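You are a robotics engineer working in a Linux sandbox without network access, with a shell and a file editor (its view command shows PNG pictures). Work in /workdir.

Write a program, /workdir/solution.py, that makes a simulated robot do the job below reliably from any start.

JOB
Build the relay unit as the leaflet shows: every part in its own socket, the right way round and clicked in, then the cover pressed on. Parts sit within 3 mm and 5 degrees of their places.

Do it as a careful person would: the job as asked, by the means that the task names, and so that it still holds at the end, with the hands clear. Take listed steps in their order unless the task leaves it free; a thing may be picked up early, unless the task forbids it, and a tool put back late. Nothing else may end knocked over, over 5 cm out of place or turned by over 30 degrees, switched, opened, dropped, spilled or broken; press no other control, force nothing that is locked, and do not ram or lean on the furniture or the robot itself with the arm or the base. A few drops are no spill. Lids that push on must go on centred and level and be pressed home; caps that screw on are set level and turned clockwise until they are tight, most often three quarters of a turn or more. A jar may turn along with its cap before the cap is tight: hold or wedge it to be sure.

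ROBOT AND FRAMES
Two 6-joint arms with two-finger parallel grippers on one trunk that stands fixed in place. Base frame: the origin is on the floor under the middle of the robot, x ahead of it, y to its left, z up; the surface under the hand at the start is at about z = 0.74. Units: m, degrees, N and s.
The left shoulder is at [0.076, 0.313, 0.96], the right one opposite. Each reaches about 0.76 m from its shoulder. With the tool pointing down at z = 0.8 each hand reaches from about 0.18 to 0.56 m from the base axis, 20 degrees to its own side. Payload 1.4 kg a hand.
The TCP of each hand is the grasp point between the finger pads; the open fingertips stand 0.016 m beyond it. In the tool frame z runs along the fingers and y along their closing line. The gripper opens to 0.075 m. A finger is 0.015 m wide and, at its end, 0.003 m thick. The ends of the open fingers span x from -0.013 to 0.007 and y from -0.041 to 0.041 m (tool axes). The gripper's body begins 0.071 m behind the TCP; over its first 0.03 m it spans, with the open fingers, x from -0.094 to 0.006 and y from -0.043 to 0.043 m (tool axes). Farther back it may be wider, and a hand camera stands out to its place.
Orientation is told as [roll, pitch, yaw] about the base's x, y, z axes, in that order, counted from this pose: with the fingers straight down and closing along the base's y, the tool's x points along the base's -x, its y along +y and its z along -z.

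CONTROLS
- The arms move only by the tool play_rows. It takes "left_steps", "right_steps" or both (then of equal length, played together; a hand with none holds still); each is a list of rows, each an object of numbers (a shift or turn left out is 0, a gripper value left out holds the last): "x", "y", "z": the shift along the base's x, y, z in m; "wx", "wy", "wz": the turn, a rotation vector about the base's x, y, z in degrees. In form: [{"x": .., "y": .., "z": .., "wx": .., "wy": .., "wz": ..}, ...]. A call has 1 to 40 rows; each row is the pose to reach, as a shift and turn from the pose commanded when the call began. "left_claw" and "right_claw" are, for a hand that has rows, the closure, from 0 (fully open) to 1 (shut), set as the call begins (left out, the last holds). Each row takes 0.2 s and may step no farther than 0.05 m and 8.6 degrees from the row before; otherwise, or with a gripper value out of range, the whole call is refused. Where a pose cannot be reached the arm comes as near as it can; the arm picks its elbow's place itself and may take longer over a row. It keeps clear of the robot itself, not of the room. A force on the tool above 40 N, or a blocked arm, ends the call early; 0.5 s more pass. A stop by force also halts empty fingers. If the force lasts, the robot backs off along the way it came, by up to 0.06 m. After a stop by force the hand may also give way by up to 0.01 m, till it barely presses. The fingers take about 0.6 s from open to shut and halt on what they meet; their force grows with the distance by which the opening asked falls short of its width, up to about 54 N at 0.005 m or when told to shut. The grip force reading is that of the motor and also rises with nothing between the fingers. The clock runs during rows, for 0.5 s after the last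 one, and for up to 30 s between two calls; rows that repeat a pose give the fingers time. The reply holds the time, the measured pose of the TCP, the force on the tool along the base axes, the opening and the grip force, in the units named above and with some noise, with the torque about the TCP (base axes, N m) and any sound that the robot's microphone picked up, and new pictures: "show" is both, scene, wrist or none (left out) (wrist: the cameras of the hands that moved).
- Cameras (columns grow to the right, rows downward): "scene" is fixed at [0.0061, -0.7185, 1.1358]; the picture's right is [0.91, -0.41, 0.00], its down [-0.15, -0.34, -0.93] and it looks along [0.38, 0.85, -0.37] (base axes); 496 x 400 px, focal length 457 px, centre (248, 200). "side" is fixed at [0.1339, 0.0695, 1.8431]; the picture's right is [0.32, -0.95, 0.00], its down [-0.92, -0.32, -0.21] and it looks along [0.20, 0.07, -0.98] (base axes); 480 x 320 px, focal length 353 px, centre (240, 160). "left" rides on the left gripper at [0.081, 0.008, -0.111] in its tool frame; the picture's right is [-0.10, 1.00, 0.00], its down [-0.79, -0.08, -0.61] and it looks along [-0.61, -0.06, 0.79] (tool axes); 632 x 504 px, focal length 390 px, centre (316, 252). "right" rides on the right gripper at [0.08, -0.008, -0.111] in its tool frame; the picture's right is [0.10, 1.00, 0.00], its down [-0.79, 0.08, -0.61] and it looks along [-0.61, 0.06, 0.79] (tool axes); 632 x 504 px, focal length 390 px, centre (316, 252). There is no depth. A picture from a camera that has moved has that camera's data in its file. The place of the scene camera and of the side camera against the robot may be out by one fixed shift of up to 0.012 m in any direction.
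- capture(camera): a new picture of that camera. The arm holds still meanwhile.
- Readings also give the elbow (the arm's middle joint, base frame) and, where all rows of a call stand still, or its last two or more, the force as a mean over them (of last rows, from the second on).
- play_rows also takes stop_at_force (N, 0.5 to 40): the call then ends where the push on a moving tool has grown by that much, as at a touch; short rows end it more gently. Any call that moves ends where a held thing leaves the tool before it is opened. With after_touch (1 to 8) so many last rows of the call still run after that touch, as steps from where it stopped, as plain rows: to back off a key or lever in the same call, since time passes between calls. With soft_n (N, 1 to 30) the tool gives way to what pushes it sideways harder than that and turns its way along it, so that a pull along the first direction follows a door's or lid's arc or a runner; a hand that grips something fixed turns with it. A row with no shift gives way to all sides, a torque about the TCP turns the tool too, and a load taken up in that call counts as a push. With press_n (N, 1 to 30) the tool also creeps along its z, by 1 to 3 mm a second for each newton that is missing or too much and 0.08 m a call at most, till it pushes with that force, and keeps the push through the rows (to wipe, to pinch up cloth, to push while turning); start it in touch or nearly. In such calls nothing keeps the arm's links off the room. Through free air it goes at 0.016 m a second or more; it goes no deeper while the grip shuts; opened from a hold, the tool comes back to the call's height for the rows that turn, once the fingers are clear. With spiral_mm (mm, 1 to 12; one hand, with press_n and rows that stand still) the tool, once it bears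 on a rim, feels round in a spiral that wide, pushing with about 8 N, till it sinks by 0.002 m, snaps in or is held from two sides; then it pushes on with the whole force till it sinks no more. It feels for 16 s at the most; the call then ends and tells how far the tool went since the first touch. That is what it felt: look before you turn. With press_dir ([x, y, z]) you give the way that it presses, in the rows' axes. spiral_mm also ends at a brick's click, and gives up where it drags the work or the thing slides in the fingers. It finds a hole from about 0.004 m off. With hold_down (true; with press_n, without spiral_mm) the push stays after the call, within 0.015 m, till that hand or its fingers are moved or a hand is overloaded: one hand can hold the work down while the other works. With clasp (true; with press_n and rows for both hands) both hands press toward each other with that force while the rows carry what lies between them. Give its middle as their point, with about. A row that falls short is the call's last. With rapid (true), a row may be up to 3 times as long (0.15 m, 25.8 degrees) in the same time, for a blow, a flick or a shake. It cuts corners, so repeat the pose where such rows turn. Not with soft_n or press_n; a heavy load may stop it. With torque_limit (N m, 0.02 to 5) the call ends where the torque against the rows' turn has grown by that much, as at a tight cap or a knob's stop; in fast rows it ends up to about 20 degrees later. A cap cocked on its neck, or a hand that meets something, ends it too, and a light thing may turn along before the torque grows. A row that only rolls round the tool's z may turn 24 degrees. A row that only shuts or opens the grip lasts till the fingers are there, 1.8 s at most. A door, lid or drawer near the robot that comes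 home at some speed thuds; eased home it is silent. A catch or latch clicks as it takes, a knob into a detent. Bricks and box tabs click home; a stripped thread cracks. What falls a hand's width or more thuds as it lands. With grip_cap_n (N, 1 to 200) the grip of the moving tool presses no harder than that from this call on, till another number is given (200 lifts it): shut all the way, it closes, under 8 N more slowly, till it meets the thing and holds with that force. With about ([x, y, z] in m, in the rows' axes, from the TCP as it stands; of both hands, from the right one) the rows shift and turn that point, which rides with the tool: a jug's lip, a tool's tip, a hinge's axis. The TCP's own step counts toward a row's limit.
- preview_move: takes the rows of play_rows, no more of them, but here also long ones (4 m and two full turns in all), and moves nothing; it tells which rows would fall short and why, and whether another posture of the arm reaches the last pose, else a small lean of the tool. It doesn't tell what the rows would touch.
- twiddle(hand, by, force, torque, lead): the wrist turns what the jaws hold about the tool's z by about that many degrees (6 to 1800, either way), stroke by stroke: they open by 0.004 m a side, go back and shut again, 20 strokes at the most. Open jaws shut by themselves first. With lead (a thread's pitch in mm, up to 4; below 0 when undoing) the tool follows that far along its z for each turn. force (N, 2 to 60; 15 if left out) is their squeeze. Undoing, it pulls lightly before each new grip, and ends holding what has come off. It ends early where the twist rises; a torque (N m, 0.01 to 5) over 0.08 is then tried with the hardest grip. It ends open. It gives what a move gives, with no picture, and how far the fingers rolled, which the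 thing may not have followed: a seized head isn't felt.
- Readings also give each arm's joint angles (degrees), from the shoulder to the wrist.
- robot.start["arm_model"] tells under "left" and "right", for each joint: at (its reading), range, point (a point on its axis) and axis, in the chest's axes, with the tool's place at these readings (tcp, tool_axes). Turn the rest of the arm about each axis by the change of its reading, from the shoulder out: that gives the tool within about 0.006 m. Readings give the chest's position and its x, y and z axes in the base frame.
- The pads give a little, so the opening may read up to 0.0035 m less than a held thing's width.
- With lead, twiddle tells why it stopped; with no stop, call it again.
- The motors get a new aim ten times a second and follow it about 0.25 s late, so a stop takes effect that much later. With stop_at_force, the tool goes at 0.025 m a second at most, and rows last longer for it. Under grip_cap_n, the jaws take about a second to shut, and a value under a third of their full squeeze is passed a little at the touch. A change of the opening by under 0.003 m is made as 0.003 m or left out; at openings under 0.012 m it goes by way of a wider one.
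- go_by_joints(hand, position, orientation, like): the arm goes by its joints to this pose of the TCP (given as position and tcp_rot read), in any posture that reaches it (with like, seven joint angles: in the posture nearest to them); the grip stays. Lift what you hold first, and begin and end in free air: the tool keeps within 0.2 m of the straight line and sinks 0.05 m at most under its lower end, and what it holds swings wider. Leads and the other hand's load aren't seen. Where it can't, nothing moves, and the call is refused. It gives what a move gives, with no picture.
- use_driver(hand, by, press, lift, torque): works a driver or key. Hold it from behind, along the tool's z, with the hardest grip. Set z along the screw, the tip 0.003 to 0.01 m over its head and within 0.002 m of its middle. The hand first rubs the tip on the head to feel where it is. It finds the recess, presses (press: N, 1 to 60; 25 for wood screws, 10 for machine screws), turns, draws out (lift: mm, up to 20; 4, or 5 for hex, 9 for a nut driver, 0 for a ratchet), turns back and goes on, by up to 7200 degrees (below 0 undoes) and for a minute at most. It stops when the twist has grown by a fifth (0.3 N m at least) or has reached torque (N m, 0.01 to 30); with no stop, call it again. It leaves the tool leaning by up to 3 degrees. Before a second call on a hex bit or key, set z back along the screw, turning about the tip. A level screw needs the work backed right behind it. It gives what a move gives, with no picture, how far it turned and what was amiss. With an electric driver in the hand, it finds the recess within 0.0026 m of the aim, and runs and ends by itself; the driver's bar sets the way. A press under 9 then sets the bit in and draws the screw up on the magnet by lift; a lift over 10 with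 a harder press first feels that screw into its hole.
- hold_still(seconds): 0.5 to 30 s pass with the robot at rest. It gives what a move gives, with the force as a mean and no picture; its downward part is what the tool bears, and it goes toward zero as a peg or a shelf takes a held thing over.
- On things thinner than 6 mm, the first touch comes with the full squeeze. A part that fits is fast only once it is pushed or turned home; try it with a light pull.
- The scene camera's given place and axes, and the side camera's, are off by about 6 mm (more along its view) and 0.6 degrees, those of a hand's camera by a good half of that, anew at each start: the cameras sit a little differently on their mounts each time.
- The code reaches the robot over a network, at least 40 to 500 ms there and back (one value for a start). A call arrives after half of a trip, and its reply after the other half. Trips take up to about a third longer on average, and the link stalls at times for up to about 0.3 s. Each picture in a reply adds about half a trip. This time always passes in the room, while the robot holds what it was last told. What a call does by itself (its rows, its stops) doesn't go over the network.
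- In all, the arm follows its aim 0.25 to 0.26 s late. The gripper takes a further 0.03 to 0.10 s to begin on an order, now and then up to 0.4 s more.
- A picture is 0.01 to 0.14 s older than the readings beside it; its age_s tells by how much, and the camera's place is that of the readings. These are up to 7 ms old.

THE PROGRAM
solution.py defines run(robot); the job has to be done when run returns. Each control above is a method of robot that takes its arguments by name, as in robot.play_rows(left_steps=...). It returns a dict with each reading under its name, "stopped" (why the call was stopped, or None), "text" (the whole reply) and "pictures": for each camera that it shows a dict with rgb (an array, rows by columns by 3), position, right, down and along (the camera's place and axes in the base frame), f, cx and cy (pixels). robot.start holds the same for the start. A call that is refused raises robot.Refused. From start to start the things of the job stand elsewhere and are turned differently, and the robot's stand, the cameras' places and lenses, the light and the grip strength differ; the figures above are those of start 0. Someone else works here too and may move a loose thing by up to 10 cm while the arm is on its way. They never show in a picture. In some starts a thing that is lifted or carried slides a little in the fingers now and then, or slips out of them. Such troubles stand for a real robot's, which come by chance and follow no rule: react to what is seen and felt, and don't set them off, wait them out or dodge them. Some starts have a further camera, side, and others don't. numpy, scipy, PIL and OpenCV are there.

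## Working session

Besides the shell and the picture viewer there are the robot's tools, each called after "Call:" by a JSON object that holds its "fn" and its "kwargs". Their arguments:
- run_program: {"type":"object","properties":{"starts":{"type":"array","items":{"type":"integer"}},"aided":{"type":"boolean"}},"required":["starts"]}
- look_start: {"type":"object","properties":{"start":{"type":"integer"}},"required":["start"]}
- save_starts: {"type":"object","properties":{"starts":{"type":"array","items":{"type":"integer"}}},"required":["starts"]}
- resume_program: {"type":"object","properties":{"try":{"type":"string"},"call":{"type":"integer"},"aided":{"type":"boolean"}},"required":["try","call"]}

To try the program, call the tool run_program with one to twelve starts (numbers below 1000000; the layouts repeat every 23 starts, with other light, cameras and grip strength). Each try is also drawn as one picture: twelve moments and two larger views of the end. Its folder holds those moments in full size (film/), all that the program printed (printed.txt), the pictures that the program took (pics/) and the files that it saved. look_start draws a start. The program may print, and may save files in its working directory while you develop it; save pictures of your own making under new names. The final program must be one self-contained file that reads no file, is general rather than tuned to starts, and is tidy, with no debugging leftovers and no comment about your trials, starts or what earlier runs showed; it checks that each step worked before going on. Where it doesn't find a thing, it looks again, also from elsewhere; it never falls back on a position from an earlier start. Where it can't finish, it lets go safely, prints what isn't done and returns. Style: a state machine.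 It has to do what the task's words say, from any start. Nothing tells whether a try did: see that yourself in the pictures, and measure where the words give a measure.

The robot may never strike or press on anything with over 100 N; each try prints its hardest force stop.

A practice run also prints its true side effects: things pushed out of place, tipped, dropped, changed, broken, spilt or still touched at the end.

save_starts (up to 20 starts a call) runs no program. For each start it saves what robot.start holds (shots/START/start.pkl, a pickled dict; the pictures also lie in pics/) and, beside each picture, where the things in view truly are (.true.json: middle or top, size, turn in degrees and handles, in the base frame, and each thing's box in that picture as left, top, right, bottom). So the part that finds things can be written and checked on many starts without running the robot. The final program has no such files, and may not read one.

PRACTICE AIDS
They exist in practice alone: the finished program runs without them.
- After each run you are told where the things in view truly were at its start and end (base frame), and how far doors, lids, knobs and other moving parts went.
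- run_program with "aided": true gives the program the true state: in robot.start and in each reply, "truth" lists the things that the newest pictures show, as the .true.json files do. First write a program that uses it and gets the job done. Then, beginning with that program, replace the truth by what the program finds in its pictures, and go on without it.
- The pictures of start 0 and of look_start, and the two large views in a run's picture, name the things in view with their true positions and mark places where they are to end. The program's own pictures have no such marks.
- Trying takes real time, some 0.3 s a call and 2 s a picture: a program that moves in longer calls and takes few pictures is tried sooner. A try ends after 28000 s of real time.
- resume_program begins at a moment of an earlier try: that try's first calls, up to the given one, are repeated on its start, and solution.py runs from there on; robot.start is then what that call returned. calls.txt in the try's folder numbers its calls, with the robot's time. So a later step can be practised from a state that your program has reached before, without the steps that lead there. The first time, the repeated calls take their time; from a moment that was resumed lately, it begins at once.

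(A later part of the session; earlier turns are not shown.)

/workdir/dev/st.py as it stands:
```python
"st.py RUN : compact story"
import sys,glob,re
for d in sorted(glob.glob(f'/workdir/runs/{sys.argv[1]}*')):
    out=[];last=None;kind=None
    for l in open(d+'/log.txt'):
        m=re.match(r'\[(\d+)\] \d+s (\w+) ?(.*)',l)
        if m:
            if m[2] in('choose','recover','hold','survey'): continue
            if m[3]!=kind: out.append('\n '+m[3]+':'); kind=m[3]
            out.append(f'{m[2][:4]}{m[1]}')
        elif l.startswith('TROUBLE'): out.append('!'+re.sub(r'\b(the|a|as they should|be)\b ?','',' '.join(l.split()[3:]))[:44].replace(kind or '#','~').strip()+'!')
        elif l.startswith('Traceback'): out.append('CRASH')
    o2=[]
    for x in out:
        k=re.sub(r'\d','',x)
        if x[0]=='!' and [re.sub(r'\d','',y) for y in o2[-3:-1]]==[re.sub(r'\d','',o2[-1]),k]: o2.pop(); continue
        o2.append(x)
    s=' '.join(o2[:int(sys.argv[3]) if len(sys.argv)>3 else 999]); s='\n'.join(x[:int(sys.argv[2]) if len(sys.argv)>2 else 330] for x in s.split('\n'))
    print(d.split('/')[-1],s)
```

```bash
cd /workdir; python dev/st.py 035_start5 200 | tail -60
```

```text
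035_start5 
 board: insp31 pick33 inse46 !left arm was stopped: out of reach! set_64 insp71 pick74 inse83 push103 inse109 push127 rele130 
 orange relay: insp134 pick137 inse150 push158 rele161 
 blue relay: insp164 pick166 hand177 inse200 push209 rele212 insp215 pick218 hand235 inse254 push261 rele264 
 orange relay: insp267 sear270 insp272 pick274 hand283 inse306 push317 rele320 
 red fuse: insp323 pick329 hand340 inse365 push373 rele376 
 yellow fuse: insp379 pick385 hand394 inse413 push423 rele426 
 blue fuse: insp429 pick433 set_442 insp449 pick453 hand462 inse487 push493 rele497 
 green fuse: insp500 pick503 set_514 insp520 pick526 hand538 put_554 insp558 sear562 insp582 pick587 hand597 put_623 sear627 insp629 pick634 hand643 inse666 push675 inse683 push697 !~ did not go in! p
```

```bash
cd /workdir; cat src/m_job.py
```

```text
from l_hand import *

# ----------------------------------------------------------------------------- the job

BOARD_SEAT, COVER_SEAT = shift(z=23.8), shift(z=0.2)
PATIENCE = 70
# How far beyond its seat, as the camera sees it, a thing is aimed after each push that fails.
BIASES = (0.0, 0.0, 1.5, -1.5, 3.0, -3.0)
# Direction from the shoulder, reach, height over the bench and outward lean of the hand for each survey picture.
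SURVEY = [(25, 260, 220, 0), (-5, 260, 220, 0), (-45, 260, 220, 0), (-30, 420, 190, 8), (-5, 420, 190, 8),
          (15, 420, 190, 8), (10, 260, 220, 0)]


class Step:
    """One line of the leaflet: a kind of thing and its seat, which for the board is in the nest and else on the board."""

    def __init__(self, kind, place):
        self.kind, self.place = kind, place
        self.failures, self.bias = [], np.zeros(3)
        self.troubles = self.misses = self.detours = 0


def leaflet_steps():
    return ([Step(BOARD, BOARD_SEAT)]
            + [Step(RELAYS[colour], shift(x, 0, 1.2)) for colour, x in zip(RELAY_COLOURS, COLUMNS)]
            + [Step(FUSES[colour], shift(x, 39, 1.2)) for colour, x in zip(FUSE_COLOURS, COLUMNS)]
            + [Step(BLOCK, shift(x, -42, 1.2)) for x in COLUMNS]
            + [Step(SINK, shift(0, -41, 1.2)), Step(RADIO, shift(0, 39, 1.2)), Step(COVER, COVER_SEAT)])


class Job:
    """A state machine: each state is a method that returns the next one."""

    def __init__(self, robot):
        self.scene = Scene()
        self.rig = Hands(robot, self.scene)
        self.arms = self.rig.arms
        self.steps, self.patience = leaflet_steps(), PATIENCE
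        self.base = self.thing = self.plan = self.origin = None

    def work(self):
        state = self.survey
        while state and self.patience > -20:
            self.patience -= 1
            try:
                state = state()
            except (Trouble, ValueError) as trouble:
                print(f"{state.__name__}: {trouble}")
                state = self.recover
        print("Not done: " + ", ".join(step.kind.name for step in self.steps) if self.steps else "The relay unit is built.")

    # ---- helpers

    @property
    def step(self):
        return self.steps[0]

    @property
    def seat(self):
        return moved(self.base.pose @ self.step.place, self.step.bias)

    @property
    def holder(self):
        return next((arm for arm in self.arms.values() if arm.held), None)

    def misfit(self, thing):
        """How far a thing's foot is beside its seat at the worst corner, and how high over it."""
        corners = np.array([(x, y, 0) for x in (-1, 1) for y in (-1, 1)]) * (thing.kind.shape.high - thing.kind.shape.low) / 2
        misses = [carry(inverse(self.seat @ twin) @ thing.pose, corners) - corners for twin in thing.kind.twins]
        return min((np.abs(miss[:, :2]).max(), miss[:, 2].mean()) for miss in misses)

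    def candidates(self):
        return [thing for thing in self.scene.things if thing.kind is self.step.kind]

    def planner(self, thing, care=1.0):
        return Planner(self.scene, self.arms, thing, self.seat, self.step.failures, care)

    def fit_base(self, view):
        self.rig.fit_thing(self.base, view, 2.0, 0.5, 0.65)
        if self.step.kind is not BOARD:
            self.scene.fixtures["nest"].pose = self.base.pose @ inverse(BOARD_SEAT)

    def sight_seat(self, arm):
        """Find the held thing and its seat in one picture; the board hides its seat from the hand that holds it."""
        view = self.rig.look(arm)
        self.rig.fit_held(arm, view, 0.7, 2.0)
        self.fit_base(self.rig.side_view(arm, self.thing) if self.step.kind is BOARD else view)

    def lift(self, arm, by):
        self.rig.line(arm, arm.within_reach(moved(arm.tool, by)), 7)

    # ---- states

    def survey(self):
        views = []
        for arm in (self.arms["right"], self.arms["left"]):
            self.rig.set_opening(arm, 0)
            for azimuth, reach, height, tilt in SURVEY:
                foot = shift(*shoulder(arm.name)[:2], TABLE + height) @ spin(2, azimuth * SIDE[arm.name])
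                self.rig.travel(arm, foot @ shift(reach) @ spin(1, 180 - tilt))
                views.append(self.rig.look(arm))
        if not all(self.scene.find_nest(views, name) for name in SIDE):
            raise Trouble("the nest was not found")
        self.scene.find_fixtures(views)
        self.scene.find_board(views)
        self.scene.find_cover(views)
        for radius, view in itertools.product((250, 450), sorted(views, key=lambda view: view.pose[2, 3])):
            self.scene.find_parts(view, view.pose[:3, 3], radius, False)
        self.base = self.scene.fixtures["nest"]
        return self.choose

    def choose(self):
        if not self.steps or self.patience < 0:
            return self.finish
        things = self.candidates()
        if not things:
            return self.search

        def effort(thing):
            planner = self.planner(thing)
            return min(planner.plan(planner.picks(thing.pose)).cost, 30) + 30 * (thing.kind.small and thing.mistakable)

        self.thing = min(things, key=effort) if len(things) > 1 else things[0]
        return self.inspect

    def inspect(self):
        """Look at the chosen thing from near by, until it is clear how it lies."""
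        thing, scene = self.thing, self.scene
        view = self.rig.view_of(thing.middle, 170 if thing.kind.small else 280)
        for other in scene.things:
            if other is thing or (other.kind.colour == thing.kind.colour and np.linalg.norm(other.middle - thing.middle) < 20):
                scene.forget(other)
        if not thing.kind.small:
            self.rig.fit_thing(thing, view, 4, 3)
            scene.rest(thing, view)
            scene.things.append(thing)
            return self.pick
        scene.find_parts(view, thing.middle, 25, True)
        found = [part for part in scene.things if np.linalg.norm(part.middle - thing.middle) < 25 and part.kind is thing.kind]
        scene.refresh(view)
        if not found:
            return self.choose
        self.thing = part = min(found, key=lambda part: np.linalg.norm(part.middle - thing.middle))
        eyes = [view.pose[:3, 3]]
        trace("first", view, part.kind.shape, part.pose, part.lead, part.guesses[0].quality)  # dev
        say("first", part.lead, part.guesses[0].quality, part.pose[2, :3], part.middle)  # dev
        while len(eyes) < 4 and (part.lead < 200 or part.guesses[0].quality < 0.8):
            view = self.rig.view_of(part.middle, 170, eyes)
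            eyes.append(view.pose[:3, 3])
            scene.review(part, view)
            trace("review", view, part.kind.shape, part.pose, part.lead, part.guesses[0].quality)  # dev
            say("review", part.lead, part.guesses[0].quality, part.pose[2, :3])  # dev
        return self.pick if part.plausible and part.kind is thing.kind else self.choose

    def pick(self):
        thing, rig, planner = self.thing, self.rig, self.planner(self.thing)
        plan, twist, lying = planner.plan(planner.picks(thing.pose)), np.eye(4), None
        excess = plan.cost - 10 * self.step.detours
        if thing.kind.small and excess > planner.least_cost() + planner.DETOUR:
            rough = planner.rough_pick(thing.pose)
            if rough.cost < excess:
                plan, twist, lying = rough, inverse(thing.pose) @ rough.pose, thing.pose
                self.step.detours += 1
        if not plan.arm:
            return self.drag
        arm, grasp = plan.arm, plan.grasp
        goal = thing.pose @ twist @ grasp.pose
        back = way_out(goal)
        say("plan", arm.name, plan.state, plan.cost, "tilt", 180 - slant(goal), "grasp", grasp.cost, grasp.width, apart(twist, np.eye(4))[1])  # dev

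        def locate():
            view = rig.look(arm)
            rig.fit_thing(thing, view, (2, 2, 1), (1.5, 1.5, 3))
            self.scene.rest(thing, view)
            return thing.pose @ twist @ grasp.pose

        rig.set_opening(arm, planner.pick_costs(arm, thing.pose @ twist, grasp[None], lying)[1][0])
        height = 14 if thing.kind.small else 24
        rig.travel(arm, moved(goal, (height + 16) * back))
        goal = rig.close_in(arm, locate(), locate, back, height, 1.0)
        low = gripper_points(goal[None], arm.opening)[0, :, 2].min() - carry(thing.pose, thing.kind.skin)[:, 2].min()
        touch_down = 2.5 * (low < 1.5)
        rig.line(arm, shift(z=-touch_down) @ goal, 3, 0.0 if touch_down else 0.8)
        for _ in range(2):
            say("down", carry(arm.tool, TIP) - carry(goal, TIP), touch_down)  # dev
            if touch_down or np.linalg.norm(carry(arm.tool, TIP) - carry(goal, TIP)) < 1.6:
                break
            rig.approach(arm, goal, back)
        self.origin = thing.pose = thing.pose @ twist
        rig.take(arm, thing, grasp)
        self.lift(arm, 30 * back)
        return self.hold

    def drag(self):
        """Rake a part that can't be taken where it lies to a better place."""
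        thing, rig = self.thing, self.rig
        plan = self.planner(thing).drag(thing.pose) if thing.kind.small else None
        if plan is None:
            raise Trouble(f"there is no way to take the {thing.kind.name}")
        arm, goal, pull = plan
        offset = goal[:3, 3] - thing.middle
        above = UP * (carry(thing.pose, thing.kind.skin)[:, 2].max() + 6 - carry(goal, TIP)[2])
        say("drag", arm.name, "tilt", 180 - slant(goal), pull, carry(goal, TIP) - thing.middle, arm.angles(goal))  # dev

        def locate():
            view = rig.look(arm)
            rig.fit_thing(thing, view, (2, 2, 1), (1.5, 1.5, 3))
            self.scene.rest(thing, view)
            return frame(goal[:3, :3], thing.middle + offset)

        rig.set_opening(arm, 0)
        rig.travel(arm, moved(goal, above + 18 * UP))
        start = locate()
        for _ in range(2):
            rig.line(arm, moved(start, above), 4, 0.8)
        rig.line(arm, start, 4, 0.0)
        self.step.failures.append((arm.name, start))
        rig.rake(arm, start, pull, 1.5 if above[2] > 10 else 4.0)
        say("dragged", arm.force, carry(arm.tool, TIP) - carry(start, TIP))  # dev
        thing.pose = moved(thing.pose, 0.8 * (carry(arm.tool, TIP) - carry(start, TIP)) * (1, 1, 0))
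        self.lift(arm, 35 * UP)
        return self.choose

    def hold(self):
        """See how the thing sits in the fingers, and decide what to do with it."""
        arm = self.holder
        quality = self.rig.fit_held(arm, self.rig.look(arm), 2.0, 6.0)
        if self.thing.kind.small and (quality < 0.55 or arm.opening > arm.grasp.width + 0.7):
            return self.put_aside
        self.plan = self.planner(self.thing, 0.2).plan([(arm, arm.grasp[None], np.zeros(1))])
        say("plan", arm.name, self.plan.state, self.plan.cost)  # dev
        if not self.plan.arm or self.patience < 0:
            return self.put_aside
        return {"insert": self.insert, "hand over": self.hand_over, "set down": self.set_down}[self.plan.state]

    def hand_over(self):
        thing, rig, plan = self.thing, self.rig, self.plan
        giver, taker, offset = plan.arm, rig.other(plan.arm), np.eye(4)

        def locate():
            nonlocal offset
            offset = rig.fit_meeting(giver, taker, offset)
            thing.pose = inverse(offset) @ thing.pose
            return thing.pose @ plan.taker.pose

        rig.travel(giver, plan.pose @ giver.grasp.pose)
        goal = thing.pose @ plan.taker.pose
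        back = -goal[:3, 2]
        rig.set_opening(taker, plan.taker.opened(9))
        rig.travel(taker, moved(goal, 50 * back))
        goal = locate()
        for height, tolerance in ((22, 1.0), (0, 1.0)):
            goal = rig.close_in(taker, goal, locate, back, height, tolerance)
        rig.take(taker, thing, plan.taker)
        rig.let_go(giver, 8)
        rig.line(giver, giver.tool @ shift(z=-50), 8)
        rig.travel(giver, giver.home)
        return self.hold

    def set_down(self):
        rig, plan, arm = self.rig, self.plan, self.plan.arm
        back = way_out(plan.pose @ arm.grasp.pose)
        rig.travel(arm, moved(plan.pose @ arm.grasp.pose, 30 * UP))
        rig.fit_held(arm, rig.look(arm), 1.0, 3.0)
        rig.approach(arm, moved(plan.pose @ arm.grasp.pose, 10 * UP), UP)
        rig.line(arm, moved(plan.pose @ arm.grasp.pose, -3 * UP), 3, 0.0)
        rig.let_go(arm, 14)
        self.lift(arm, 35 * back)
        return self.choose

    def insert(self):
        """Lower the held thing onto its seat, until it stands in the middle of it."""
        thing, rig, arm, kind = self.thing, self.rig, self.plan.arm, self.thing.kind
        twin = min(kind.twins, key=lambda twin: apart(self.seat @ twin, self.plan.pose)[1])

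        def locate():
            self.sight_seat(arm)
            return self.seat @ twin @ arm.grasp.pose

        rig.travel(arm, moved(self.seat @ twin @ arm.grasp.pose, (kind.depth + 22) * UP))
        if kind is BOARD:
            rig.view_of(self.seat[:3, 3], 230)
        goal = locate()
        for attempt in range(5):
            goal = rig.close_in(arm, goal, locate, UP, kind.depth + 6, 0.6)
            rig.line(arm, moved(goal, -2 * UP), 3, 0.0)
            goal = locate()
            beside, height = self.misfit(thing)
            say("lowered", step_to(self.seat @ twin, thing.pose) / STEP_UNITS, beside, arm.force, rig.clicks)  # dev
            tolerance = (0.9 if kind.small else 2.0) + 0.2 * attempt
            if rig.clicks or beside < tolerance + 2 * (height < kind.depth - 2.5):
                return self.push
        raise Trouble(f"the {kind.name} did not find its seat")

    def push(self):
        """Press the thing in, lightly at first and harder only if it has found its way."""
        thing, rig, arm, step = self.thing, self.rig, self.plan.arm, self.step
        rig.lean(arm, thing.pose[:3, 3], 9)
        self.sight_seat(arm)
        beside, height = self.misfit(thing)
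        say("leant", step_to(self.seat, thing.pose) / STEP_UNITS, arm.force)  # dev
        found = beside < 4 and height < thing.kind.catch + 2.7
        for newtons in (17, 23, 29):
            if found and thing.kind is not BOARD and (not rig.clicks or thing.kind is COVER):
                rig.lean(arm, thing.pose[:3, 3], newtons)
                say("pushed", newtons, arm.force, rig.clicks)  # dev
        if rig.clicks or (found and thing.kind is BOARD):
            return self.release
        rig.lean(arm, thing.pose[:3, 3], 0)
        step.misses += 1
        step.bias = BIASES[step.misses % len(BIASES)] * unit((thing.middle - (arm.tool @ inverse(arm.mount))[:3, 3]) * (1, 1, 0))
        if step.misses % 2 == 0:
            raise Trouble(f"the {thing.kind.name} did not go in")
        self.lift(arm, 22 * UP)
        return self.hold

    def release(self):
        """Let go of the seated thing, which is now a piece of the unit; the board, which doesn't click, is looked at."""
        thing, rig, arm = self.thing, self.rig, self.plan.arm
        rig.clicks = 0
        rig.lean(arm, thing.pose[:3, 3], 0)
        rig.let_go(arm, 6)
        if thing.kind is BOARD:
            self.lift(arm, 30 * UP)
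            self.fit_base(rig.side_view(arm, thing))
            self.step.bias = np.zeros(3)
            say("seated", step_to(self.seat, thing.pose) / STEP_UNITS)  # dev
            if max(self.misfit(thing)) > 2.2:
                raise Trouble("the board does not lie in the nest")
            self.base = thing
        else:
            self.base.kind = self.base.kind.joined(thing.kind, self.step.place)
            self.scene.things.remove(thing)
        self.steps, self.patience = self.steps[1:], PATIENCE
        self.scene.expect([step.kind for step in self.steps])
        if thing.kind is not BOARD:
            self.lift(arm, 30 * UP)
        return self.choose

    def search(self):
        """Look for the present step's thing: where it was last, at the parts of its colour, and then all over the mat."""
        kind, scene = self.step.kind, self.scene
        last = scene.last_seen.get(kind.colour or kind, scene.fixtures["nest"].middle)
        alike = [thing for thing in scene.things if kind.small and thing.kind.colour == kind.colour]
        grid = [np.array((x, y, TABLE)) for x in range(270, 800, 130) for y in range(-480, 601, 180) if scene.on_mat((x, y)) > 0]
        spots = [last, last] + [thing.middle for thing in alike] + sorted(grid, key=lambda spot: np.linalg.norm(spot - last))
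        views = []
        for spot in (np.r_[spot[:2], TABLE] for spot in spots):
            try:
                views.append(self.rig.view_of(spot, 230 if kind.small else 330, [view.pose[:3, 3] for view in views[-1:]]))
            except Trouble:
                continue
            for thing in [thing for thing in alike if np.linalg.norm(thing.middle - spot) < 30]:
                scene.forget(thing)
            if kind.small:
                scene.find_parts(views[-1], spot, 110, True)
            else:
                (scene.find_board if kind is BOARD else scene.find_cover)(views[-3:])
            scene.refresh(views[-1])
            if self.candidates():
                return self.choose
        self.patience -= PATIENCE // 4
        raise Trouble(f"no {kind.name} is in sight")

    def recover(self):
        """Get the hands clear after a trouble, and go on from what they hold."""
        rig = self.rig
        if self.holder and rig.clicks:
            return self.release
        for arm in self.arms.values():
            if arm.held and arm.opening < max(arm.grasp.width - 4.5, 0.6):
                self.scene.forget(arm.held)
                arm.held = None
            if not arm.held and arm.shut and arm.opening > 0.6:
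                rig.set_opening(arm, min(OPEN, arm.opening + 10))
            if arm.tool[2, 3] < TABLE + 90:
                if self.steps:
                    self.step.failures.append((arm.name, arm.tool))
                rig.lean(arm, arm.tool[:3, 3], 0)
                self.lift(arm, 35 * UP + (15 * (arm.tool[0, 3] < 350), 0, 0))
        if self.holder:
            self.step.troubles += 1
            return self.hold if self.step.troubles % 3 else self.put_aside
        if self.base is None:
            self.patience -= PATIENCE // 3
            return self.survey if self.patience > 0 else self.finish
        return self.choose

    def put_aside(self):
        """Lay the held thing down: a part on a free spot, however it sits in the fingers, a big thing where it was."""
        rig, thing, arm = self.rig, self.thing, self.holder
        if not thing.kind.small:
            self.plan = Plan(0, arm, arm.grasp, "set down", self.origin)
            return self.set_down
        spot = min(self.planner(thing).free_spots(), key=lambda spot: abs(np.linalg.norm(spot - shoulder(arm.name)) - 440))
        x, y, _ = spot - shoulder(arm.name)
        goal = shift(*spot) @ spin(2, math.degrees(math.atan2(y, x))) @ spin(1, 180) @ shift(*-TIP)
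        rig.travel(arm, moved(goal, 55 * UP))
        rig.line(arm, moved(goal, -6 * UP), 5, 0.0)
        rig.let_go(arm, 20)
        self.lift(arm, 45 * UP)
        self.scene.forget(thing)
        return self.choose

    def finish(self):
        for arm in self.arms.values():
            self.rig.travel(arm, arm.home)


def run(robot):
    Job(robot).work()
```

```bash
cd /workdir; python dev/st.py 035 700; cat src/l_hand.py src/k_rig.py
```

```text
035_start10 
 board: insp31 pick33 inse46 push69 rele72 
 orange relay: insp76 pick79 set_90 insp96 pick98 hand108 inse133 push141 rele144 
 blue relay: insp147 pick149 inse160 push170 rele174 insp177 pick179 set_190 insp196 pick198 hand208 inse227 push233 rele237 
 orange relay: insp240 pick244 hand253 inse275 push282 rele285 
 red fuse: insp288 sear291 insp301 pick306 set_318 insp324 pick333 hand344 inse363 push377 rele380 
 yellow fuse: insp383 pick388 hand399 inse418 push432 rele435 
 blue fuse: insp438 pick443 put_452 sear456 insp458 pick461 hand471 inse496 !~ in hand could not made out! inse513 !left arm was stopped: out of reach! inse529 push573 put_578 sear582 insp584 pick589 hand600 inse620 push628 rele631 
 green fuse: insp634 pick639 !fingers did not close on ~! insp649 pick651 put_664 sear668 insp670 pick676 hand690 inse706 push722 put_727 sear731 insp733 pick743 hand754 inse783 push805 rele808 
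 terminal block: insp811 pick817 hand832 inse851 push862 rele865 insp868 pick870 hand882 inse902 push912 rele915 insp918 pick924 hand937 inse960 push970 rele973 insp976 pick979 drag979 insp990 pick993 set_1004 insp1010 pick1017 hand1030 inse1051 push1065 rele1068 
 heat sink: insp1071 pick1074 drag1074 insp1085 sear1087 insp1089 pick1094 drag1094 insp1104 pick1109 set_1120 insp1126 pick1129 hand1140 inse1159 push1167 rele1170 
 radio module: insp1173 pick1175 drag1175 insp1185 insp1188 pick1190 set_1201 insp1207 pick1209 inse1224 push1232 rele1235 
 cover: insp1238 pick1241 hand1252 inse1275 push1289 rele1294 
 : fini1297
035_start11 
 board: insp32 pick34 set_48 insp54 pick56 inse67 push87 rele90 
 orange relay: insp94 pick100 !~ is not where it was! insp105 insp107 pick110 drag110 insp120 pick122 hand133 inse152 push165 rele168 
 blue relay: insp171 pick174 hand185 inse211 push224 rele227 insp230 pick233 hand246 inse265 push298 rele301 
 orange relay: insp304 pick310 hand325 inse347 push358 rele361 
 red fuse: insp364 pick368 set_381 insp387 pick392 hand404 inse424 push434 rele437 
 yellow fuse: insp440 pick445 hand454 inse473 push489 rele492 
 blue fuse: insp495 pick500 set_513 insp519 pick530 hand540 inse556 push572 rele575 
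 green fuse: insp578 pick580 set_591 insp597 pick603 hand613 inse650 push658 rele661 
 terminal block: insp664 pick668 hand679 inse699 push709 rele712 insp715 pick724 hand735 inse756 push764 rele766 insp769 pick772 hand785 inse807 push827 rele830 insp833 pick836 drag836 insp846 pick852 set_865 !right arm was stopped: stopped in row 18 (ri! sear868 insp870 pick875 hand886 inse906 push914 rele917 
 heat sink: insp920 pick925 inse939 push947 rele950 
 radio module: insp953 pick956 set_965 insp971 pick982 inse991 push999 inse1004 push1038 !~ did not go in! set_1044 insp1050 pick1052 inse1063 push1079 inse1084 push1096 !~ did not go in! inse1102 push1114 inse1119 push1143 !~ did not go in! put_1148 sear1152 insp1157 pick1160 inse1171 push1182 rele1184 
 cover: insp1187 pick1189 inse1200 push1210 rele1215 
 : fini1218
035_start4 
 board: insp31 pick33 inse42 push65 rele68 
 orange relay: insp72 pick75 hand85 inse105 push115 rele118 
 blue relay: insp121 pick124 inse136 push146 rele149 insp152 pick154 hand165 inse188 push199 rele202 
 orange relay: insp205 pick211 hand226 inse248 push261 rele264 
 red fuse: insp267 pick271 hand284 inse307 push322 rele325 
 yellow fuse: insp328 pick334 hand345 inse367 push377 rele380 
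 blue fuse: insp383 pick388 !fingers did not close on ~! insp397 pick401 !fingers did not close on ~! insp416 insp418 pick423 set_432 insp438 pick444 hand458 inse483 push491 rele494 
 green fuse: insp497 pick500 drag500 insp510 insp512 pick514 drag514 insp525 pick528 drag528 insp538 insp540 pick542 drag542 insp552 pick556 !fingers did not close on ~! insp570 pick572 !fingers did not close on ~! insp583 insp585 pick590 drag590 insp600 pick610 set_625 insp631 pick642 hand655 inse675 push683 rele686 
 terminal block: insp689 pick691 hand702 inse721 push729 rele732 insp735 pick738 hand749 inse765 push777 rele780 insp783 pick785 set_794 insp800 pick802 hand815 inse841 push849 rele852 insp855 pick858 hand869 inse894 push914 rele917 
 heat sink: insp920 pick922 hand937 inse957 push969 rele972 
 radio module: insp975 pick978 hand989 inse1011 push1021 rele1024 
 cover: insp1027 pick1029 inse1039 push1054 rele1059 
 : fini1062
035_start5 
 board: insp31 pick33 inse46 !left arm was stopped: out of reach! set_64 insp71 pick74 inse83 push103 inse109 push127 rele130 
 orange relay: insp134 pick137 inse150 push158 rele161 
 blue relay: insp164 pick166 hand177 inse200 push209 rele212 insp215 pick218 hand235 inse254 push261 rele264 
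 orange relay: insp267 sear270 insp272 pick274 hand283 inse306 push317 rele320 
 red fuse: insp323 pick329 hand340 inse365 push373 rele376 
 yellow fuse: insp379 pick385 hand394 inse413 push423 rele426 
 blue fuse: insp429 pick433 set_442 insp449 pick453 hand462 inse487 push493 rele497 
 green fuse: insp500 pick503 set_514 insp520 pick526 hand538 put_554 insp558 sear562 insp582 pick587 hand597 put_623 sear627 insp629 pick634 hand643 inse666 push675 inse683 push697 !~ did not go in! put_706 sear710 insp712 pick719 set_731 insp737 pick743 hand755 inse774 push796 inse801 push811 !~ did not go in! inse817 push830 inse835 push841 !~ did not go in! put_846 sear851 insp853 pick860 put_870 fini874
035_start6 
 board: insp32 pick34 set_48 insp54 pick57 inse67 !left arm was stopped: out of reach! set_78 insp85 pick87 inse101 push118 inse124 push148 rele151 
 orange relay: insp155 pick158 hand169 inse192 push209 rele212 
 blue relay: insp215 pick218 hand227 inse247 push262 rele265 insp268 pick271 hand284 inse313 push327 rele330 
 orange relay: insp333 insp336 pick339 drag339 insp349 pick351 hand366 inse391 push402 rele405 
 red fuse: insp408 pick412 hand426 inse445 push457 rele460 
 yellow fuse: insp463 pick468 hand483 inse503 push543 rele546 
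 blue fuse: insp549 pick554 hand568 !right arm was stopped: stopped in row 6 (rig! put_608 !right arm was stopped: stopped in row 7 (rig! sear615 !no ~ is in sight! sear778 insp814 sear817 !no ~ is in sight! fini900
035_start7 
 board: insp32 pick34 inse47 push73 rele76 
 orange relay: insp80 pick85 set_100 insp106 pick111 hand122 inse142 push156 rele159 
 blue relay: insp162 pick164 inse179 push187 rele190 insp193 pick195 set_206 insp212 pick214 hand224 inse243 push259 rele262 
 orange relay: insp265 pick270 drag270 insp281 pick284 drag284 insp294 pick300 drag300 insp310 pick316 drag316 insp327 insp330 pick336 drag336 insp347 pick353 hand362 inse384 push401 rele404 
 red fuse: insp407 pick413 hand422 inse445 push455 rele458 
 yellow fuse: insp461 pick467 drag467 insp478 pick482 set_497 insp503 pick508 hand517 inse555 push567 rele570 
 blue fuse: insp573 pick579 drag579 insp589 insp592 insp594 insp597 pick602 drag602 insp613 insp616 pick622 drag622 insp633 pick636 set_645 insp651 pick657 hand668 inse688 push714 rele717 
 green fuse: insp720 pick723 drag723 insp734 insp736 pick742 drag742 insp753 pick755 drag755 insp766 pick769 drag769 insp779 pick781 drag781 insp791 pick793 !fingers did not close on ~! insp809 pick811 set_823 insp829 pick833 hand845 inse867 !~ in hand could not made out! put_888 sear892 insp894 pick899 hand912 inse935 push945 rele948 
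 terminal block: insp951 pick953 hand965 inse987 push993 rele996 insp999 pick1005 hand1016 inse1036 push1050 rele1053 insp1056 pick1061 hand1070 inse1095 push1111 rele1114 insp1117 pick1119 drag1119 insp1130 sear1133 insp1136 pick1142 drag1142 insp1153 insp1156 pick1162 drag1162 insp1173 pick1177 hand1194 inse1213 push1225 rele1228 
 heat sink: insp1231 pick1234 inse1244 push1254 rele1257 
 radio module: sear1260 insp1323 pick1326 drag1326 insp1336 pick1338 set_1350 insp1356 pick1358 inse1367 push1383 rele1385 
 cover: insp1388 pick1391 hand1404 inse1432 push1448 rele1453 
 : fini1456
035_start8 
 board: insp31 pick33 inse44 !left arm was stopped: stopped in row 6 (left! sear45 insp49 pick51 inse60 !right arm was stopped: out of reach! set_72 insp79 pick81 inse90 push104 rele107 
 orange relay: insp111 pick114 !~ is not where it was! insp119 insp121 pick123 !fingers did not close on ~! insp134 insp136 pick138 drag138 insp148 pick150 set_163 insp170 pick173 hand182 inse201 push209 rele212 
 blue relay: insp215 pick219 hand233 inse258 push295 rele298 insp301 pick304 hand321 inse341 push347 rele350 
 orange relay: sear353 insp374 sear376 insp416 pick418 hand427 inse447 push456 rele459 
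 red fuse: insp462 pick467 hand477 inse494 push504 rele507 
 yellow fuse: insp510 pick513 hand528 inse553 push565 inse573 !unit is not where it was! rele575 
 blue fuse: insp578 pick584 hand596 inse615 push635 rele638 
 green fuse: insp641 pick646 hand655 inse683 push691 rele694 
 terminal block: insp697 pick702 hand718 inse738 push746 rele749 insp752 pick758 hand775 inse798 push809 rele812 insp815 pick819 hand832 !fingers did not close on ~! hand853 inse878 push888 rele891 insp894 pick900 hand911 inse938 push946 rele949 
 heat sink: insp952 pick965 hand982 !fingers did not close on ~! hand1021 put_1050 insp1055 sear1057 insp1059 pick1061 hand1073 inse1105 push1111 rele1115 
 radio module: insp1118 pick1121 hand1133 inse1153 push1162 rele1165 
 cover: insp1168 pick1170 inse1183 push1195 rele1200 
 : fini1203
035_start9 
 board: insp31 pick33 inse44 push58 rele61 
 orange relay: insp65 pick68 set_79 insp85 insp96 insp98 pick103 drag103 insp114 pick117 set_129 insp135 pick137 hand149 inse168 push180 rele183 
 blue relay: insp186 pick190 set_199 insp205 pick210 hand219 inse239 push251 rele254 insp257 pick262 set_273 insp279 pick285 hand298 inse318 push328 rele331 
 orange relay: insp334 pick337 hand348 inse371 push383 rele386 
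 red fuse: insp389 pick398 drag398 !~ is not where it was! insp404 pick413 drag413 !~ is not where it was! insp418 pick423 drag423 !right arm was stopped: stopped in row 3 (rig! insp429 pick438 drag438 insp449 sear451 insp454 pick462 drag462 !~ is not where it was! insp467 sear469 insp471 pick479 drag479 !~ is not where it was! insp485 pick494 drag494 !~ is not where it was! insp499 sear501 insp503 pick511 drag511 !~ is not where it was! insp516 !right arm was stopped: stopped in row 6 (rig! insp519 pick527 drag527 !~ is not where it was! insp533 pick542 drag542 !right arm was stopped: out of reach! insp546 pick555 drag555 !~ is not where it was! insp560 pick569 drag569 !~ is not where it wa
from k_rig import *

# ----------------------------------------------------------------------------- working by sight


def squared(kind, grip, pose):
    """The tool's pose in a thing's frame, turned and shifted so that the pads lie on the faces of a grip."""
    axis, solid = kind.grips[grip]
    touch = carry(pose, (0, 0, 10))
    closing = np.eye(3)[axis] * np.sign(pose[axis, 1])
    centred = np.where(np.arange(3) == axis, (solid.low + solid.high) / 2, touch)
    fingers = unit(pose[:3, 2] - closing * (pose[:3, 2] @ closing))
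    return frame(np.c_[np.cross(closing, fingers), closing, fingers], centred - 10 * fingers)


def single_grasp(kind, grip, pose):
    return Grasps(kind, pose[None], np.array([grip]))[0]


def grip_trust(grasp, mm, degrees):
    """Information matrix of a held thing's pose: it can only slide and turn between the pads.

    A thin thing is seen edge on, which does not show its turn; that is left as it was.
    """
    to_touch = step_map(grasp.pose @ shift(z=10))
    return to_touch.T @ stiffness((mm, 0.15, mm), (0.4, degrees if grasp.width > 8 else 0.05, 0.4)) @ to_touch


def ray_doubt(pose, point, eye, across, along, degrees):
    """Covariance of a pose of which a point is known better across a camera's ray than along it."""
    ray, back = unit(carry(pose, point) - eye) @ pose[:3, :3], step_map(shift(*-point))
    doubt = np.linalg.inv(stiffness(across, degrees))
    doubt[:3, :3] += along ** 2 * np.outer(ray, ray)
    return back @ doubt @ back.T


def best_fit(fits, enough):
    """The first fit that is good enough, else the best."""
    best = None
    for fit in fits:
        if best is None or fit.quality > best.quality + 0.03:
            best = fit
        if best.quality > enough:
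            break
    return best


class Hands(Rig):
    """Takes, follows and releases things with the help of the hands' cameras."""

    def close_in(self, arm, goal, locate, back, height, tolerance):
        """Bring the tool to a height behind a pose, which locate finds anew each time; return that pose."""
        for attempt in range(6):
            self.approach(arm, moved(goal, height * back), back)
            goal = locate()
            miss = carry(goal, TIP) + height * back - carry(arm.tool, TIP)
            say("close in", height, miss, np.linalg.norm(np.cross(miss, back)), apart(goal, arm.tool)[1])  # dev
            worst = max(np.linalg.norm(np.cross(miss, back)), abs(miss @ back) / 3, apart(goal, arm.tool)[1] / 2)
            if worst < tolerance * (1 + 0.2 * attempt):
                break
        return goal

    def take(self, arm, thing, grasp):
        """Shut the fingers on a thing that lies between them."""
        pose = inverse(thing.pose) @ arm.tool
        self.set_opening(arm, 0)
        say("gripped", arm.opening, "of", grasp.width, "off", step_to(grasp.pose, pose) / STEP_UNITS)  # dev
        if not max(grasp.width - 4.5, 0.6) < arm.opening < grasp.width + 4.5:
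            raise Trouble(f"the fingers did not close on the {thing.kind.name} as they should")
        arm.held, arm.grasp = thing, single_grasp(grasp.kind, grasp.grip, squared(grasp.kind, grasp.grip, pose))
        thing.in_hand = True

    def let_go(self, arm, by):
        self.set_opening(arm, arm.grasp.opened(by))
        arm.held.in_hand, arm.held = self.other(arm).held is arm.held, None

    @staticmethod
    def held_at(arm, view, pose):
        arm.grasp, arm.held.pose = single_grasp(arm.held.kind, arm.grasp.grip, inverse(pose) @ view.tool), pose

    def fit_held(self, arm, view, mm, degrees):
        """Find the held thing between the fingers and tell how well; unless it has slid, its distance counts only in part."""
        kind, grasp = arm.held.kind, arm.grasp
        if arm.opening < max(grasp.width - 4.5, 0.6):
            raise Trouble(f"the {kind.name} has left the fingers")
        square = single_grasp(kind, grasp.grip, squared(kind, grasp.grip, grasp.pose))
        prior, trust = view.tool @ inverse(square.pose), grip_trust(square, mm, degrees)
        starts = [view.tool @ shift(x, 0, z + 10) @ spin(1, angle) @ shift(z=-10) @ inverse(grasp.pose)
                  for angle, x, z in itertools.product((0, -12, 12), (0, -4, 4), (0, -4, 4))]

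        def attempt(start, hold):
            fit = fit_pose(kind.shape, start, [view], (8, 4, 2), prior, hold)
            step = step_to(prior, fit.pose)
            fit.quality -= np.clip(0.05 * (math.sqrt(step @ trust @ step) - 1), 0, 0.13)
            return fit

        best = best_fit(map(attempt, starts[:1] + starts, [trust, grip_trust(square, mm, 0.3)] + [trust / 4] * len(starts)), 0.72)
        trace("held", view, kind.shape, best.pose, best.quality)  # dev
        say("held", best.quality, step_to(grasp.pose, inverse(best.pose) @ view.tool) / STEP_UNITS)  # dev
        if best.quality < 0.35:
            raise Trouble(f"the {kind.name} in the hand could not be made out")
        middle = carry(best.pose, kind.shape.middle)
        ray, change = unit(middle - view.pose[:3, 3]), middle - carry(prior, kind.shape.middle)
        if kind.small and np.linalg.norm(np.cross(change, ray)) < max(0.8, mm):
            best.pose = moved(best.pose, -0.6 * (change @ ray) * ray)
        self.held_at(arm, view, best.pose)
        return best.quality

    def fit_thing(self, thing, view, mm, degrees, good=0.7):
        """Find a thing that stands still near its known pose."""
        trust = np.linalg.inv(about_middle(thing.kind, thing.pose, mm, degrees))
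        others = [(other.kind.shape, other.pose) for other in self.scene.everything([thing])
                  if other.kind is not LEAFLET and np.linalg.norm(other.middle - thing.middle) < thing.kind.radius + 30]
        best = best_fit((fit_pose(thing.kind.shape, thing.pose, [view], reaches, thing.pose, trust, others, len(reaches) - 2)
                         for reaches in ((6, 3, 2), (18, 9, 4, 2))), good)
        trace("thing", view, thing.kind.shape, best.pose, best.quality)  # dev
        say("thing", thing.kind.name, best.quality, step_to(thing.pose, best.pose) / STEP_UNITS)  # dev
        if best.quality < good - 0.15:
            raise Trouble(f"the {thing.kind.name} is not where it was")
        thing.pose = best.pose

    def side_view(self, arm, thing):
        """The other hand's picture of a thing at an arm's fingers, placed so that it shows the thing at its known pose."""
        view, known = self.look(self.other(arm)), thing.pose
        view.blockers += [(shape, inverse(view.pose) @ arm.tool) for shape in (fingers_shape(round(arm.opening)), PALM)]
        self.fit_thing(thing, view, 4.0, 2.0)
        view.pose, thing.pose = known @ inverse(thing.pose) @ view.pose, known
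        return view

    def fit_meeting(self, giver, taker, offset):
        """Find an offered thing and each hand's fingers in the two hands' pictures.

        offset carries the taker's poses into the giver's frame; it is returned anew.
        """
        own, theirs, thing = self.look(giver), self.look(taker), giver.held
        shapes = {arm: fingers_shape(round(2 * arm.opening) / 2) for arm in (giver, taker)} | {thing: thing.kind.shape}
        poses = {giver: own.tool, taker: offset @ theirs.tool, thing: own.tool @ inverse(giver.grasp.pose)}
        info = np.zeros((12, 12))
        info[:6, :6], info[6:, 6:] = grip_trust(giver.grasp, 2.0, 3.0), stiffness(3.0, 0.7)
        for view, target in ((theirs, giver), (own, taker), (own, thing), (theirs, thing)):
            theirs.pose, pose = poses[taker] @ inverse(taker.mount), poses[target]
            rows = np.c_[np.eye(6) * (target is thing), np.eye(6) * (target is taker)]
            rows[:, 6:] -= step_map(inverse(poses[taker]) @ pose) * (view is theirs)
            point, along, degrees = (thing.kind.shape.middle, 2.5, 1.0) if target is thing else (TIP, 6.0, 2.0)
            noise = ray_doubt(pose, point, view.pose[:3, 3], 0.25, along, degrees)
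            trust = np.linalg.inv(rows @ np.linalg.inv(info) @ rows.T + noise / 4)
            others = [(shapes[key], poses[key]) for key in poses if key not in (target, self.arms[view.hand])]
            ray = unit(pose[:3, 3] - (own if view is theirs else theirs).pose[:3, 3])
            offsets, reaches = [0 * ray, -2.5 * ray, 2.5 * ray], (12, 6, 3, 2)
            if target is thing:
                offsets, reaches = offsets + [mm * axis for axis in view.pose[:3, :2].T for mm in (-5, 5)], reaches[1:]
            fit = best_fit((fit_pose(shapes[target], moved(pose, by), [view], reaches, pose, trust, others) for by in offsets), 0.78)
            trace("meet", view, shapes[target], fit.pose, fit.quality)  # dev
            say("meet", view.hand[0], target is thing, fit.count, fit.quality, (carry(fit.pose, point) - carry(pose, point)) @ view.pose[:3, :3])  # dev
            if fit.quality > (0.45 if target is thing else 0.6):
                weight = np.linalg.inv(4 * np.linalg.inv(fit.info + stiffness(50, 30)) + noise)
                info += rows.T @ weight @ rows
                change = np.linalg.solve(info, rows.T @ weight @ step_to(pose, fit.pose))
                poses[thing], poses[taker] = nudge(poses[thing], change[:6]), nudge(poses[taker], change[6:])
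            elif view is own and target is thing:
                self.fit_held(giver, own, 2.0, 6.0)
                poses[thing] = thing.pose
        self.held_at(giver, own, poses[thing])
        return poses[taker] @ inverse(theirs.tool)
from j_plan import *

# ----------------------------------------------------------------------------- the robot's controls

STRAY_THINGS = box(3000, 3000, TABLE - 200, TABLE + 32)


class Trouble(Exception):
    """A move or a check did not go as it should."""


def camera_pose(picture):
    along = unit(picture["along"])
    right = unit(np.cross(picture["down"], along))
    return frame(np.c_[right, np.cross(along, right), along], 1000 * np.array(picture["position"]))


def between(start, goal, mm, degrees=4.0):
    """Poses along the straight line to a goal, so far apart at most."""
    count = math.ceil(max(*np.divide(apart(start, goal), (mm, degrees)), 1))
    return [blend(start, goal, (i + 1) / count) for i in range(count)]


class Rig:
    """Moves the arms to true poses and takes pictures."""

    def __init__(self, robot, scene):
        self.robot, self.scene = robot, scene
        self.arms = {name: Arm(name, scene.calibration) for name in SIDE}
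        self.clicks = 0
        self.note(robot.start)
        for arm in self.arms.values():
            arm.aim = arm.reading
            self.find_mount(arm, robot.start["pictures"][arm.name])

    def other(self, arm):
        return self.arms[OTHER[arm.name]]

    def note(self, reply):
        for name, arm in self.arms.items():
            roll, pitch, yaw = reply[name + "_tcp_rot"]
            turned = spin(2, yaw) @ spin(1, pitch) @ spin(0, roll) @ spin(1, 180)
            arm.reading = shift(*1000 * np.array(reply[name + "_position"])) @ turned
            arm.opening = 1000 * reply[name + "_opening"]
            arm.force = np.array(reply[name + "_contact_force"])
            if arm.held:
                arm.held.pose = arm.tool @ inverse(arm.grasp.pose)

    @staticmethod
    def find_mount(arm, picture):
        """Find where the camera truly sits, from its view of the open fingers."""
        nominal = inverse(camera_pose(picture)) @ arm.reading
        view = View(picture, np.eye(4))
        view.blockers = [(PALM, nominal)]
        fits = [fit_pose(fingers_shape(OPEN), nominal @ shift(x, y), [view], (14, 7, 3, 2), nominal, stiffness(3, 0.3), blind=0)
                for x, y in itertools.product((-3, 0, 3), repeat=2)]
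        arm.mount = max(fits, key=lambda fit: fit.quality).pose

    def look(self, arm):
        picture = self.robot.capture(camera=arm.name)["pictures"][arm.name]
        view = View(picture, None)
        view.hand, view.mount, view.joints = arm.name, arm.mount, joints_for(arm.name, arm.reading)
        view.blockers = [(fingers_shape(round(2 * arm.opening) / 2), arm.mount), (PALM, arm.mount)]
        self.scene.place_views([view])
        view.number = self.robot.n  # dev
        if balance(view):
            arm.gain = view.gain
        view.gain = arm.gain
        return view

    def play(self, arm, aims, **options):
        """Play rows through poses, given as readings; return why they ended early, if they did."""
        rows = []
        for aim in sum((between(a, b, 48, 8.3) for a, b in zip([arm.aim, *aims], aims)), []):
            step = np.r_[(aim[:3, 3] - arm.aim[:3, 3]) / 1000, np.degrees(turn_of(aim[:3, :3] @ arm.aim[:3, :3].T))]
            rows.append(dict(zip(("x", "y", "z", "wx", "wy", "wz"), step.tolist())))
        try:
            reply = self.robot.play_rows(**{arm.name + "_steps": rows}, **options)
        except self.robot.Refused as refusal:
            raise Trouble(f"a move was refused: {refusal}") from refusal
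        self.note(reply)
        self.clicks += any(sound in reply["text"] for sound in ("snap", "click"))
        stopped = reply["stopped"] or ("out of reach" if "out of reach" in reply["text"] else None)
        arm.aim = arm.reading if stopped else aims[-1]
        return stopped

    def follow(self, arm, poses, learn=0.6):
        """Move through true poses; a share of what the arm falls short by is made up for in the next move."""
        aims = [self.scene.calibration.reading_for(arm.name, pose) for pose in poses]
        aims.append(aims[-1])
        for first in range(0, len(aims), 24):
            stopped = self.play(arm, aims[first:first + 24])
            if stopped:
                raise Trouble(f"the {arm.name} arm was stopped: {stopped}")
        arm.aim = blend(arm.aim, arm.reading, learn)

    def line(self, arm, goal, mm=12.0, learn=0.6):
        """Move straight to a pose, by so many mm a row."""
        self.follow(arm, between(arm.tool, goal, mm), learn)

    def approach(self, arm, goal, back):
        """Come to a pose slowly from behind it, so that the joints' friction leaves the same error each time."""
        behind = moved(goal, 14 * back)
        self.follow(arm, between(arm.tool, behind, 12) + between(behind, goal, 3), 0.8)

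    @staticmethod
    def bent(arm, reading, point, newtons):
        """The joint angles to aim at so that a point in the tool's frame pushes down: the joints are springs."""
        joints = joints_for(arm.name, reading)
        levers = (step_map(shift(*point)) @ jacobian(links(arm.name, joints)))[:3] / 1000
        bend = np.degrees(np.degrees(-newtons * reading[2, :3] @ levers) / JOINT_STIFFNESS)
        return joints + bend * min(1, 165 / (apart(reading, links(arm.name, joints + bend)[-1])[0] + 1e-9))

    def lean(self, arm, point, newtons):
        """Push down at a point where the hand bears on something."""
        start, goal = joints_for(arm.name, arm.aim), self.bent(arm, arm.reading, carry(inverse(arm.tool), point), newtons)
        distance, degrees = apart(arm.aim, links(arm.name, goal)[-1])
        count = math.ceil(max(distance / 14, degrees / 2.5, 2))
        shares = np.minimum(1, np.arange(1, count + 3) / count)[:, None]
        self.play(arm, list(links(arm.name, start + shares * (goal - start))[-1]))

    def rake(self, arm, start, pull, newtons):
        """Draw the fingertips from a pose along the bench while they push down, and make up for what they lag behind."""
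        first, done, more = arm.tool, np.zeros(3), pull
        for _ in range(2):
            poses = [moved(start, done)] * 2 + between(moved(start, done), moved(start, done + more), 7)
            readings = [self.scene.calibration.reading_for(arm.name, pose) for pose in poses + poses[-1:]]
            self.play(arm, [links(arm.name, self.bent(arm, reading, TIP, newtons))[-1] for reading in readings])
            lag = (pull + carry(first, TIP) - carry(arm.tool, TIP)) @ unit(pull)
            done, more = done + more, unit(pull) * np.clip(lag, 1, 25)
        self.lean(arm, carry(arm.tool, TIP), 0)

    def set_opening(self, arm, opening):
        arm.shut = opening == 0
        self.play(arm, [arm.aim], **{arm.name + "_claw": float(1 - opening / OPEN)})

    def route(self, arm, goal):
        """Poses along a free way to a goal, or None; an empty hand that might be in the way goes home first."""
        other, start, leaflet = self.other(arm), arm.tool, self.scene.fixtures.get("leaflet")
        if not other.held and apart(other.tool, other.home)[0] > 30 and not np.allclose(goal, arm.home):
            self.travel(other, other.home)
        groups = [FURNITURE, self.scene.solids([arm.held, leaflet]), leaflet.solids() if leaflet else [], [STRAY_THINGS]]
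        raised = [shift(z=height) @ pose for height in (40, 90) for pose in (start, goal)]
        middle = shift(270, SIDE[arm.name] * 180, TABLE + 200) @ spin(2, SIDE[arm.name] * -30) @ spin(1, 180)
        drawn_in = moved(start, 50 * UP + 110 * unit((shoulder(arm.name) - start[:3, 3]) * (1, 1, 0)))
        detours = ([], raised[:2], raised[2:], [middle], [drawn_in], [arm.home], [raised[0], arm.home, raised[1]])
        for (wanted, count), stops in itertools.product(((22, 4), (10, 4), (3, 3)), detours):
            poses = [start, *stops, goal]
            ways = (arm.way(a, b, groups[:count], other, wanted) for a, b in zip(poses, poses[1:]))
            legs = list(itertools.takewhile(bool, ways))
            if len(legs) > len(stops):
                return sum(legs, [])
        return None

    def travel(self, arm, goal):
        poses = self.route(arm, goal)
        if poses is None:
            raise Trouble(f"the {arm.name} arm found no free way")
        self.follow(arm, poses)

    def view_of(self, point, distance, earlier=()):
        """Look at a point with the free hand that sees it best."""
        options = []
        for arm in (arm for arm in self.arms.values() if not arm.held):
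            other = self.other(arm)
            solids = FURNITURE + self.scene.solids() + [solid.at(other.tool) for solid in BODY if other.held]
            poses, costs = arm.viewpoints(point, distance, solids, earlier)
            if other.held and len(poses):
                costs += tight(arm.room_to(other, poses), 35)
            options += [(costs[i], arm, poses[i]) for i in np.argsort(costs)[:3] if np.isfinite(costs[i])]
        for _, arm, pose in sorted(options, key=lambda option: option[0]):
            poses = self.route(arm, pose)
            if poses:
                self.follow(arm, poses)
                return self.look(arm)
        raise Trouble("no hand can see the spot")
```

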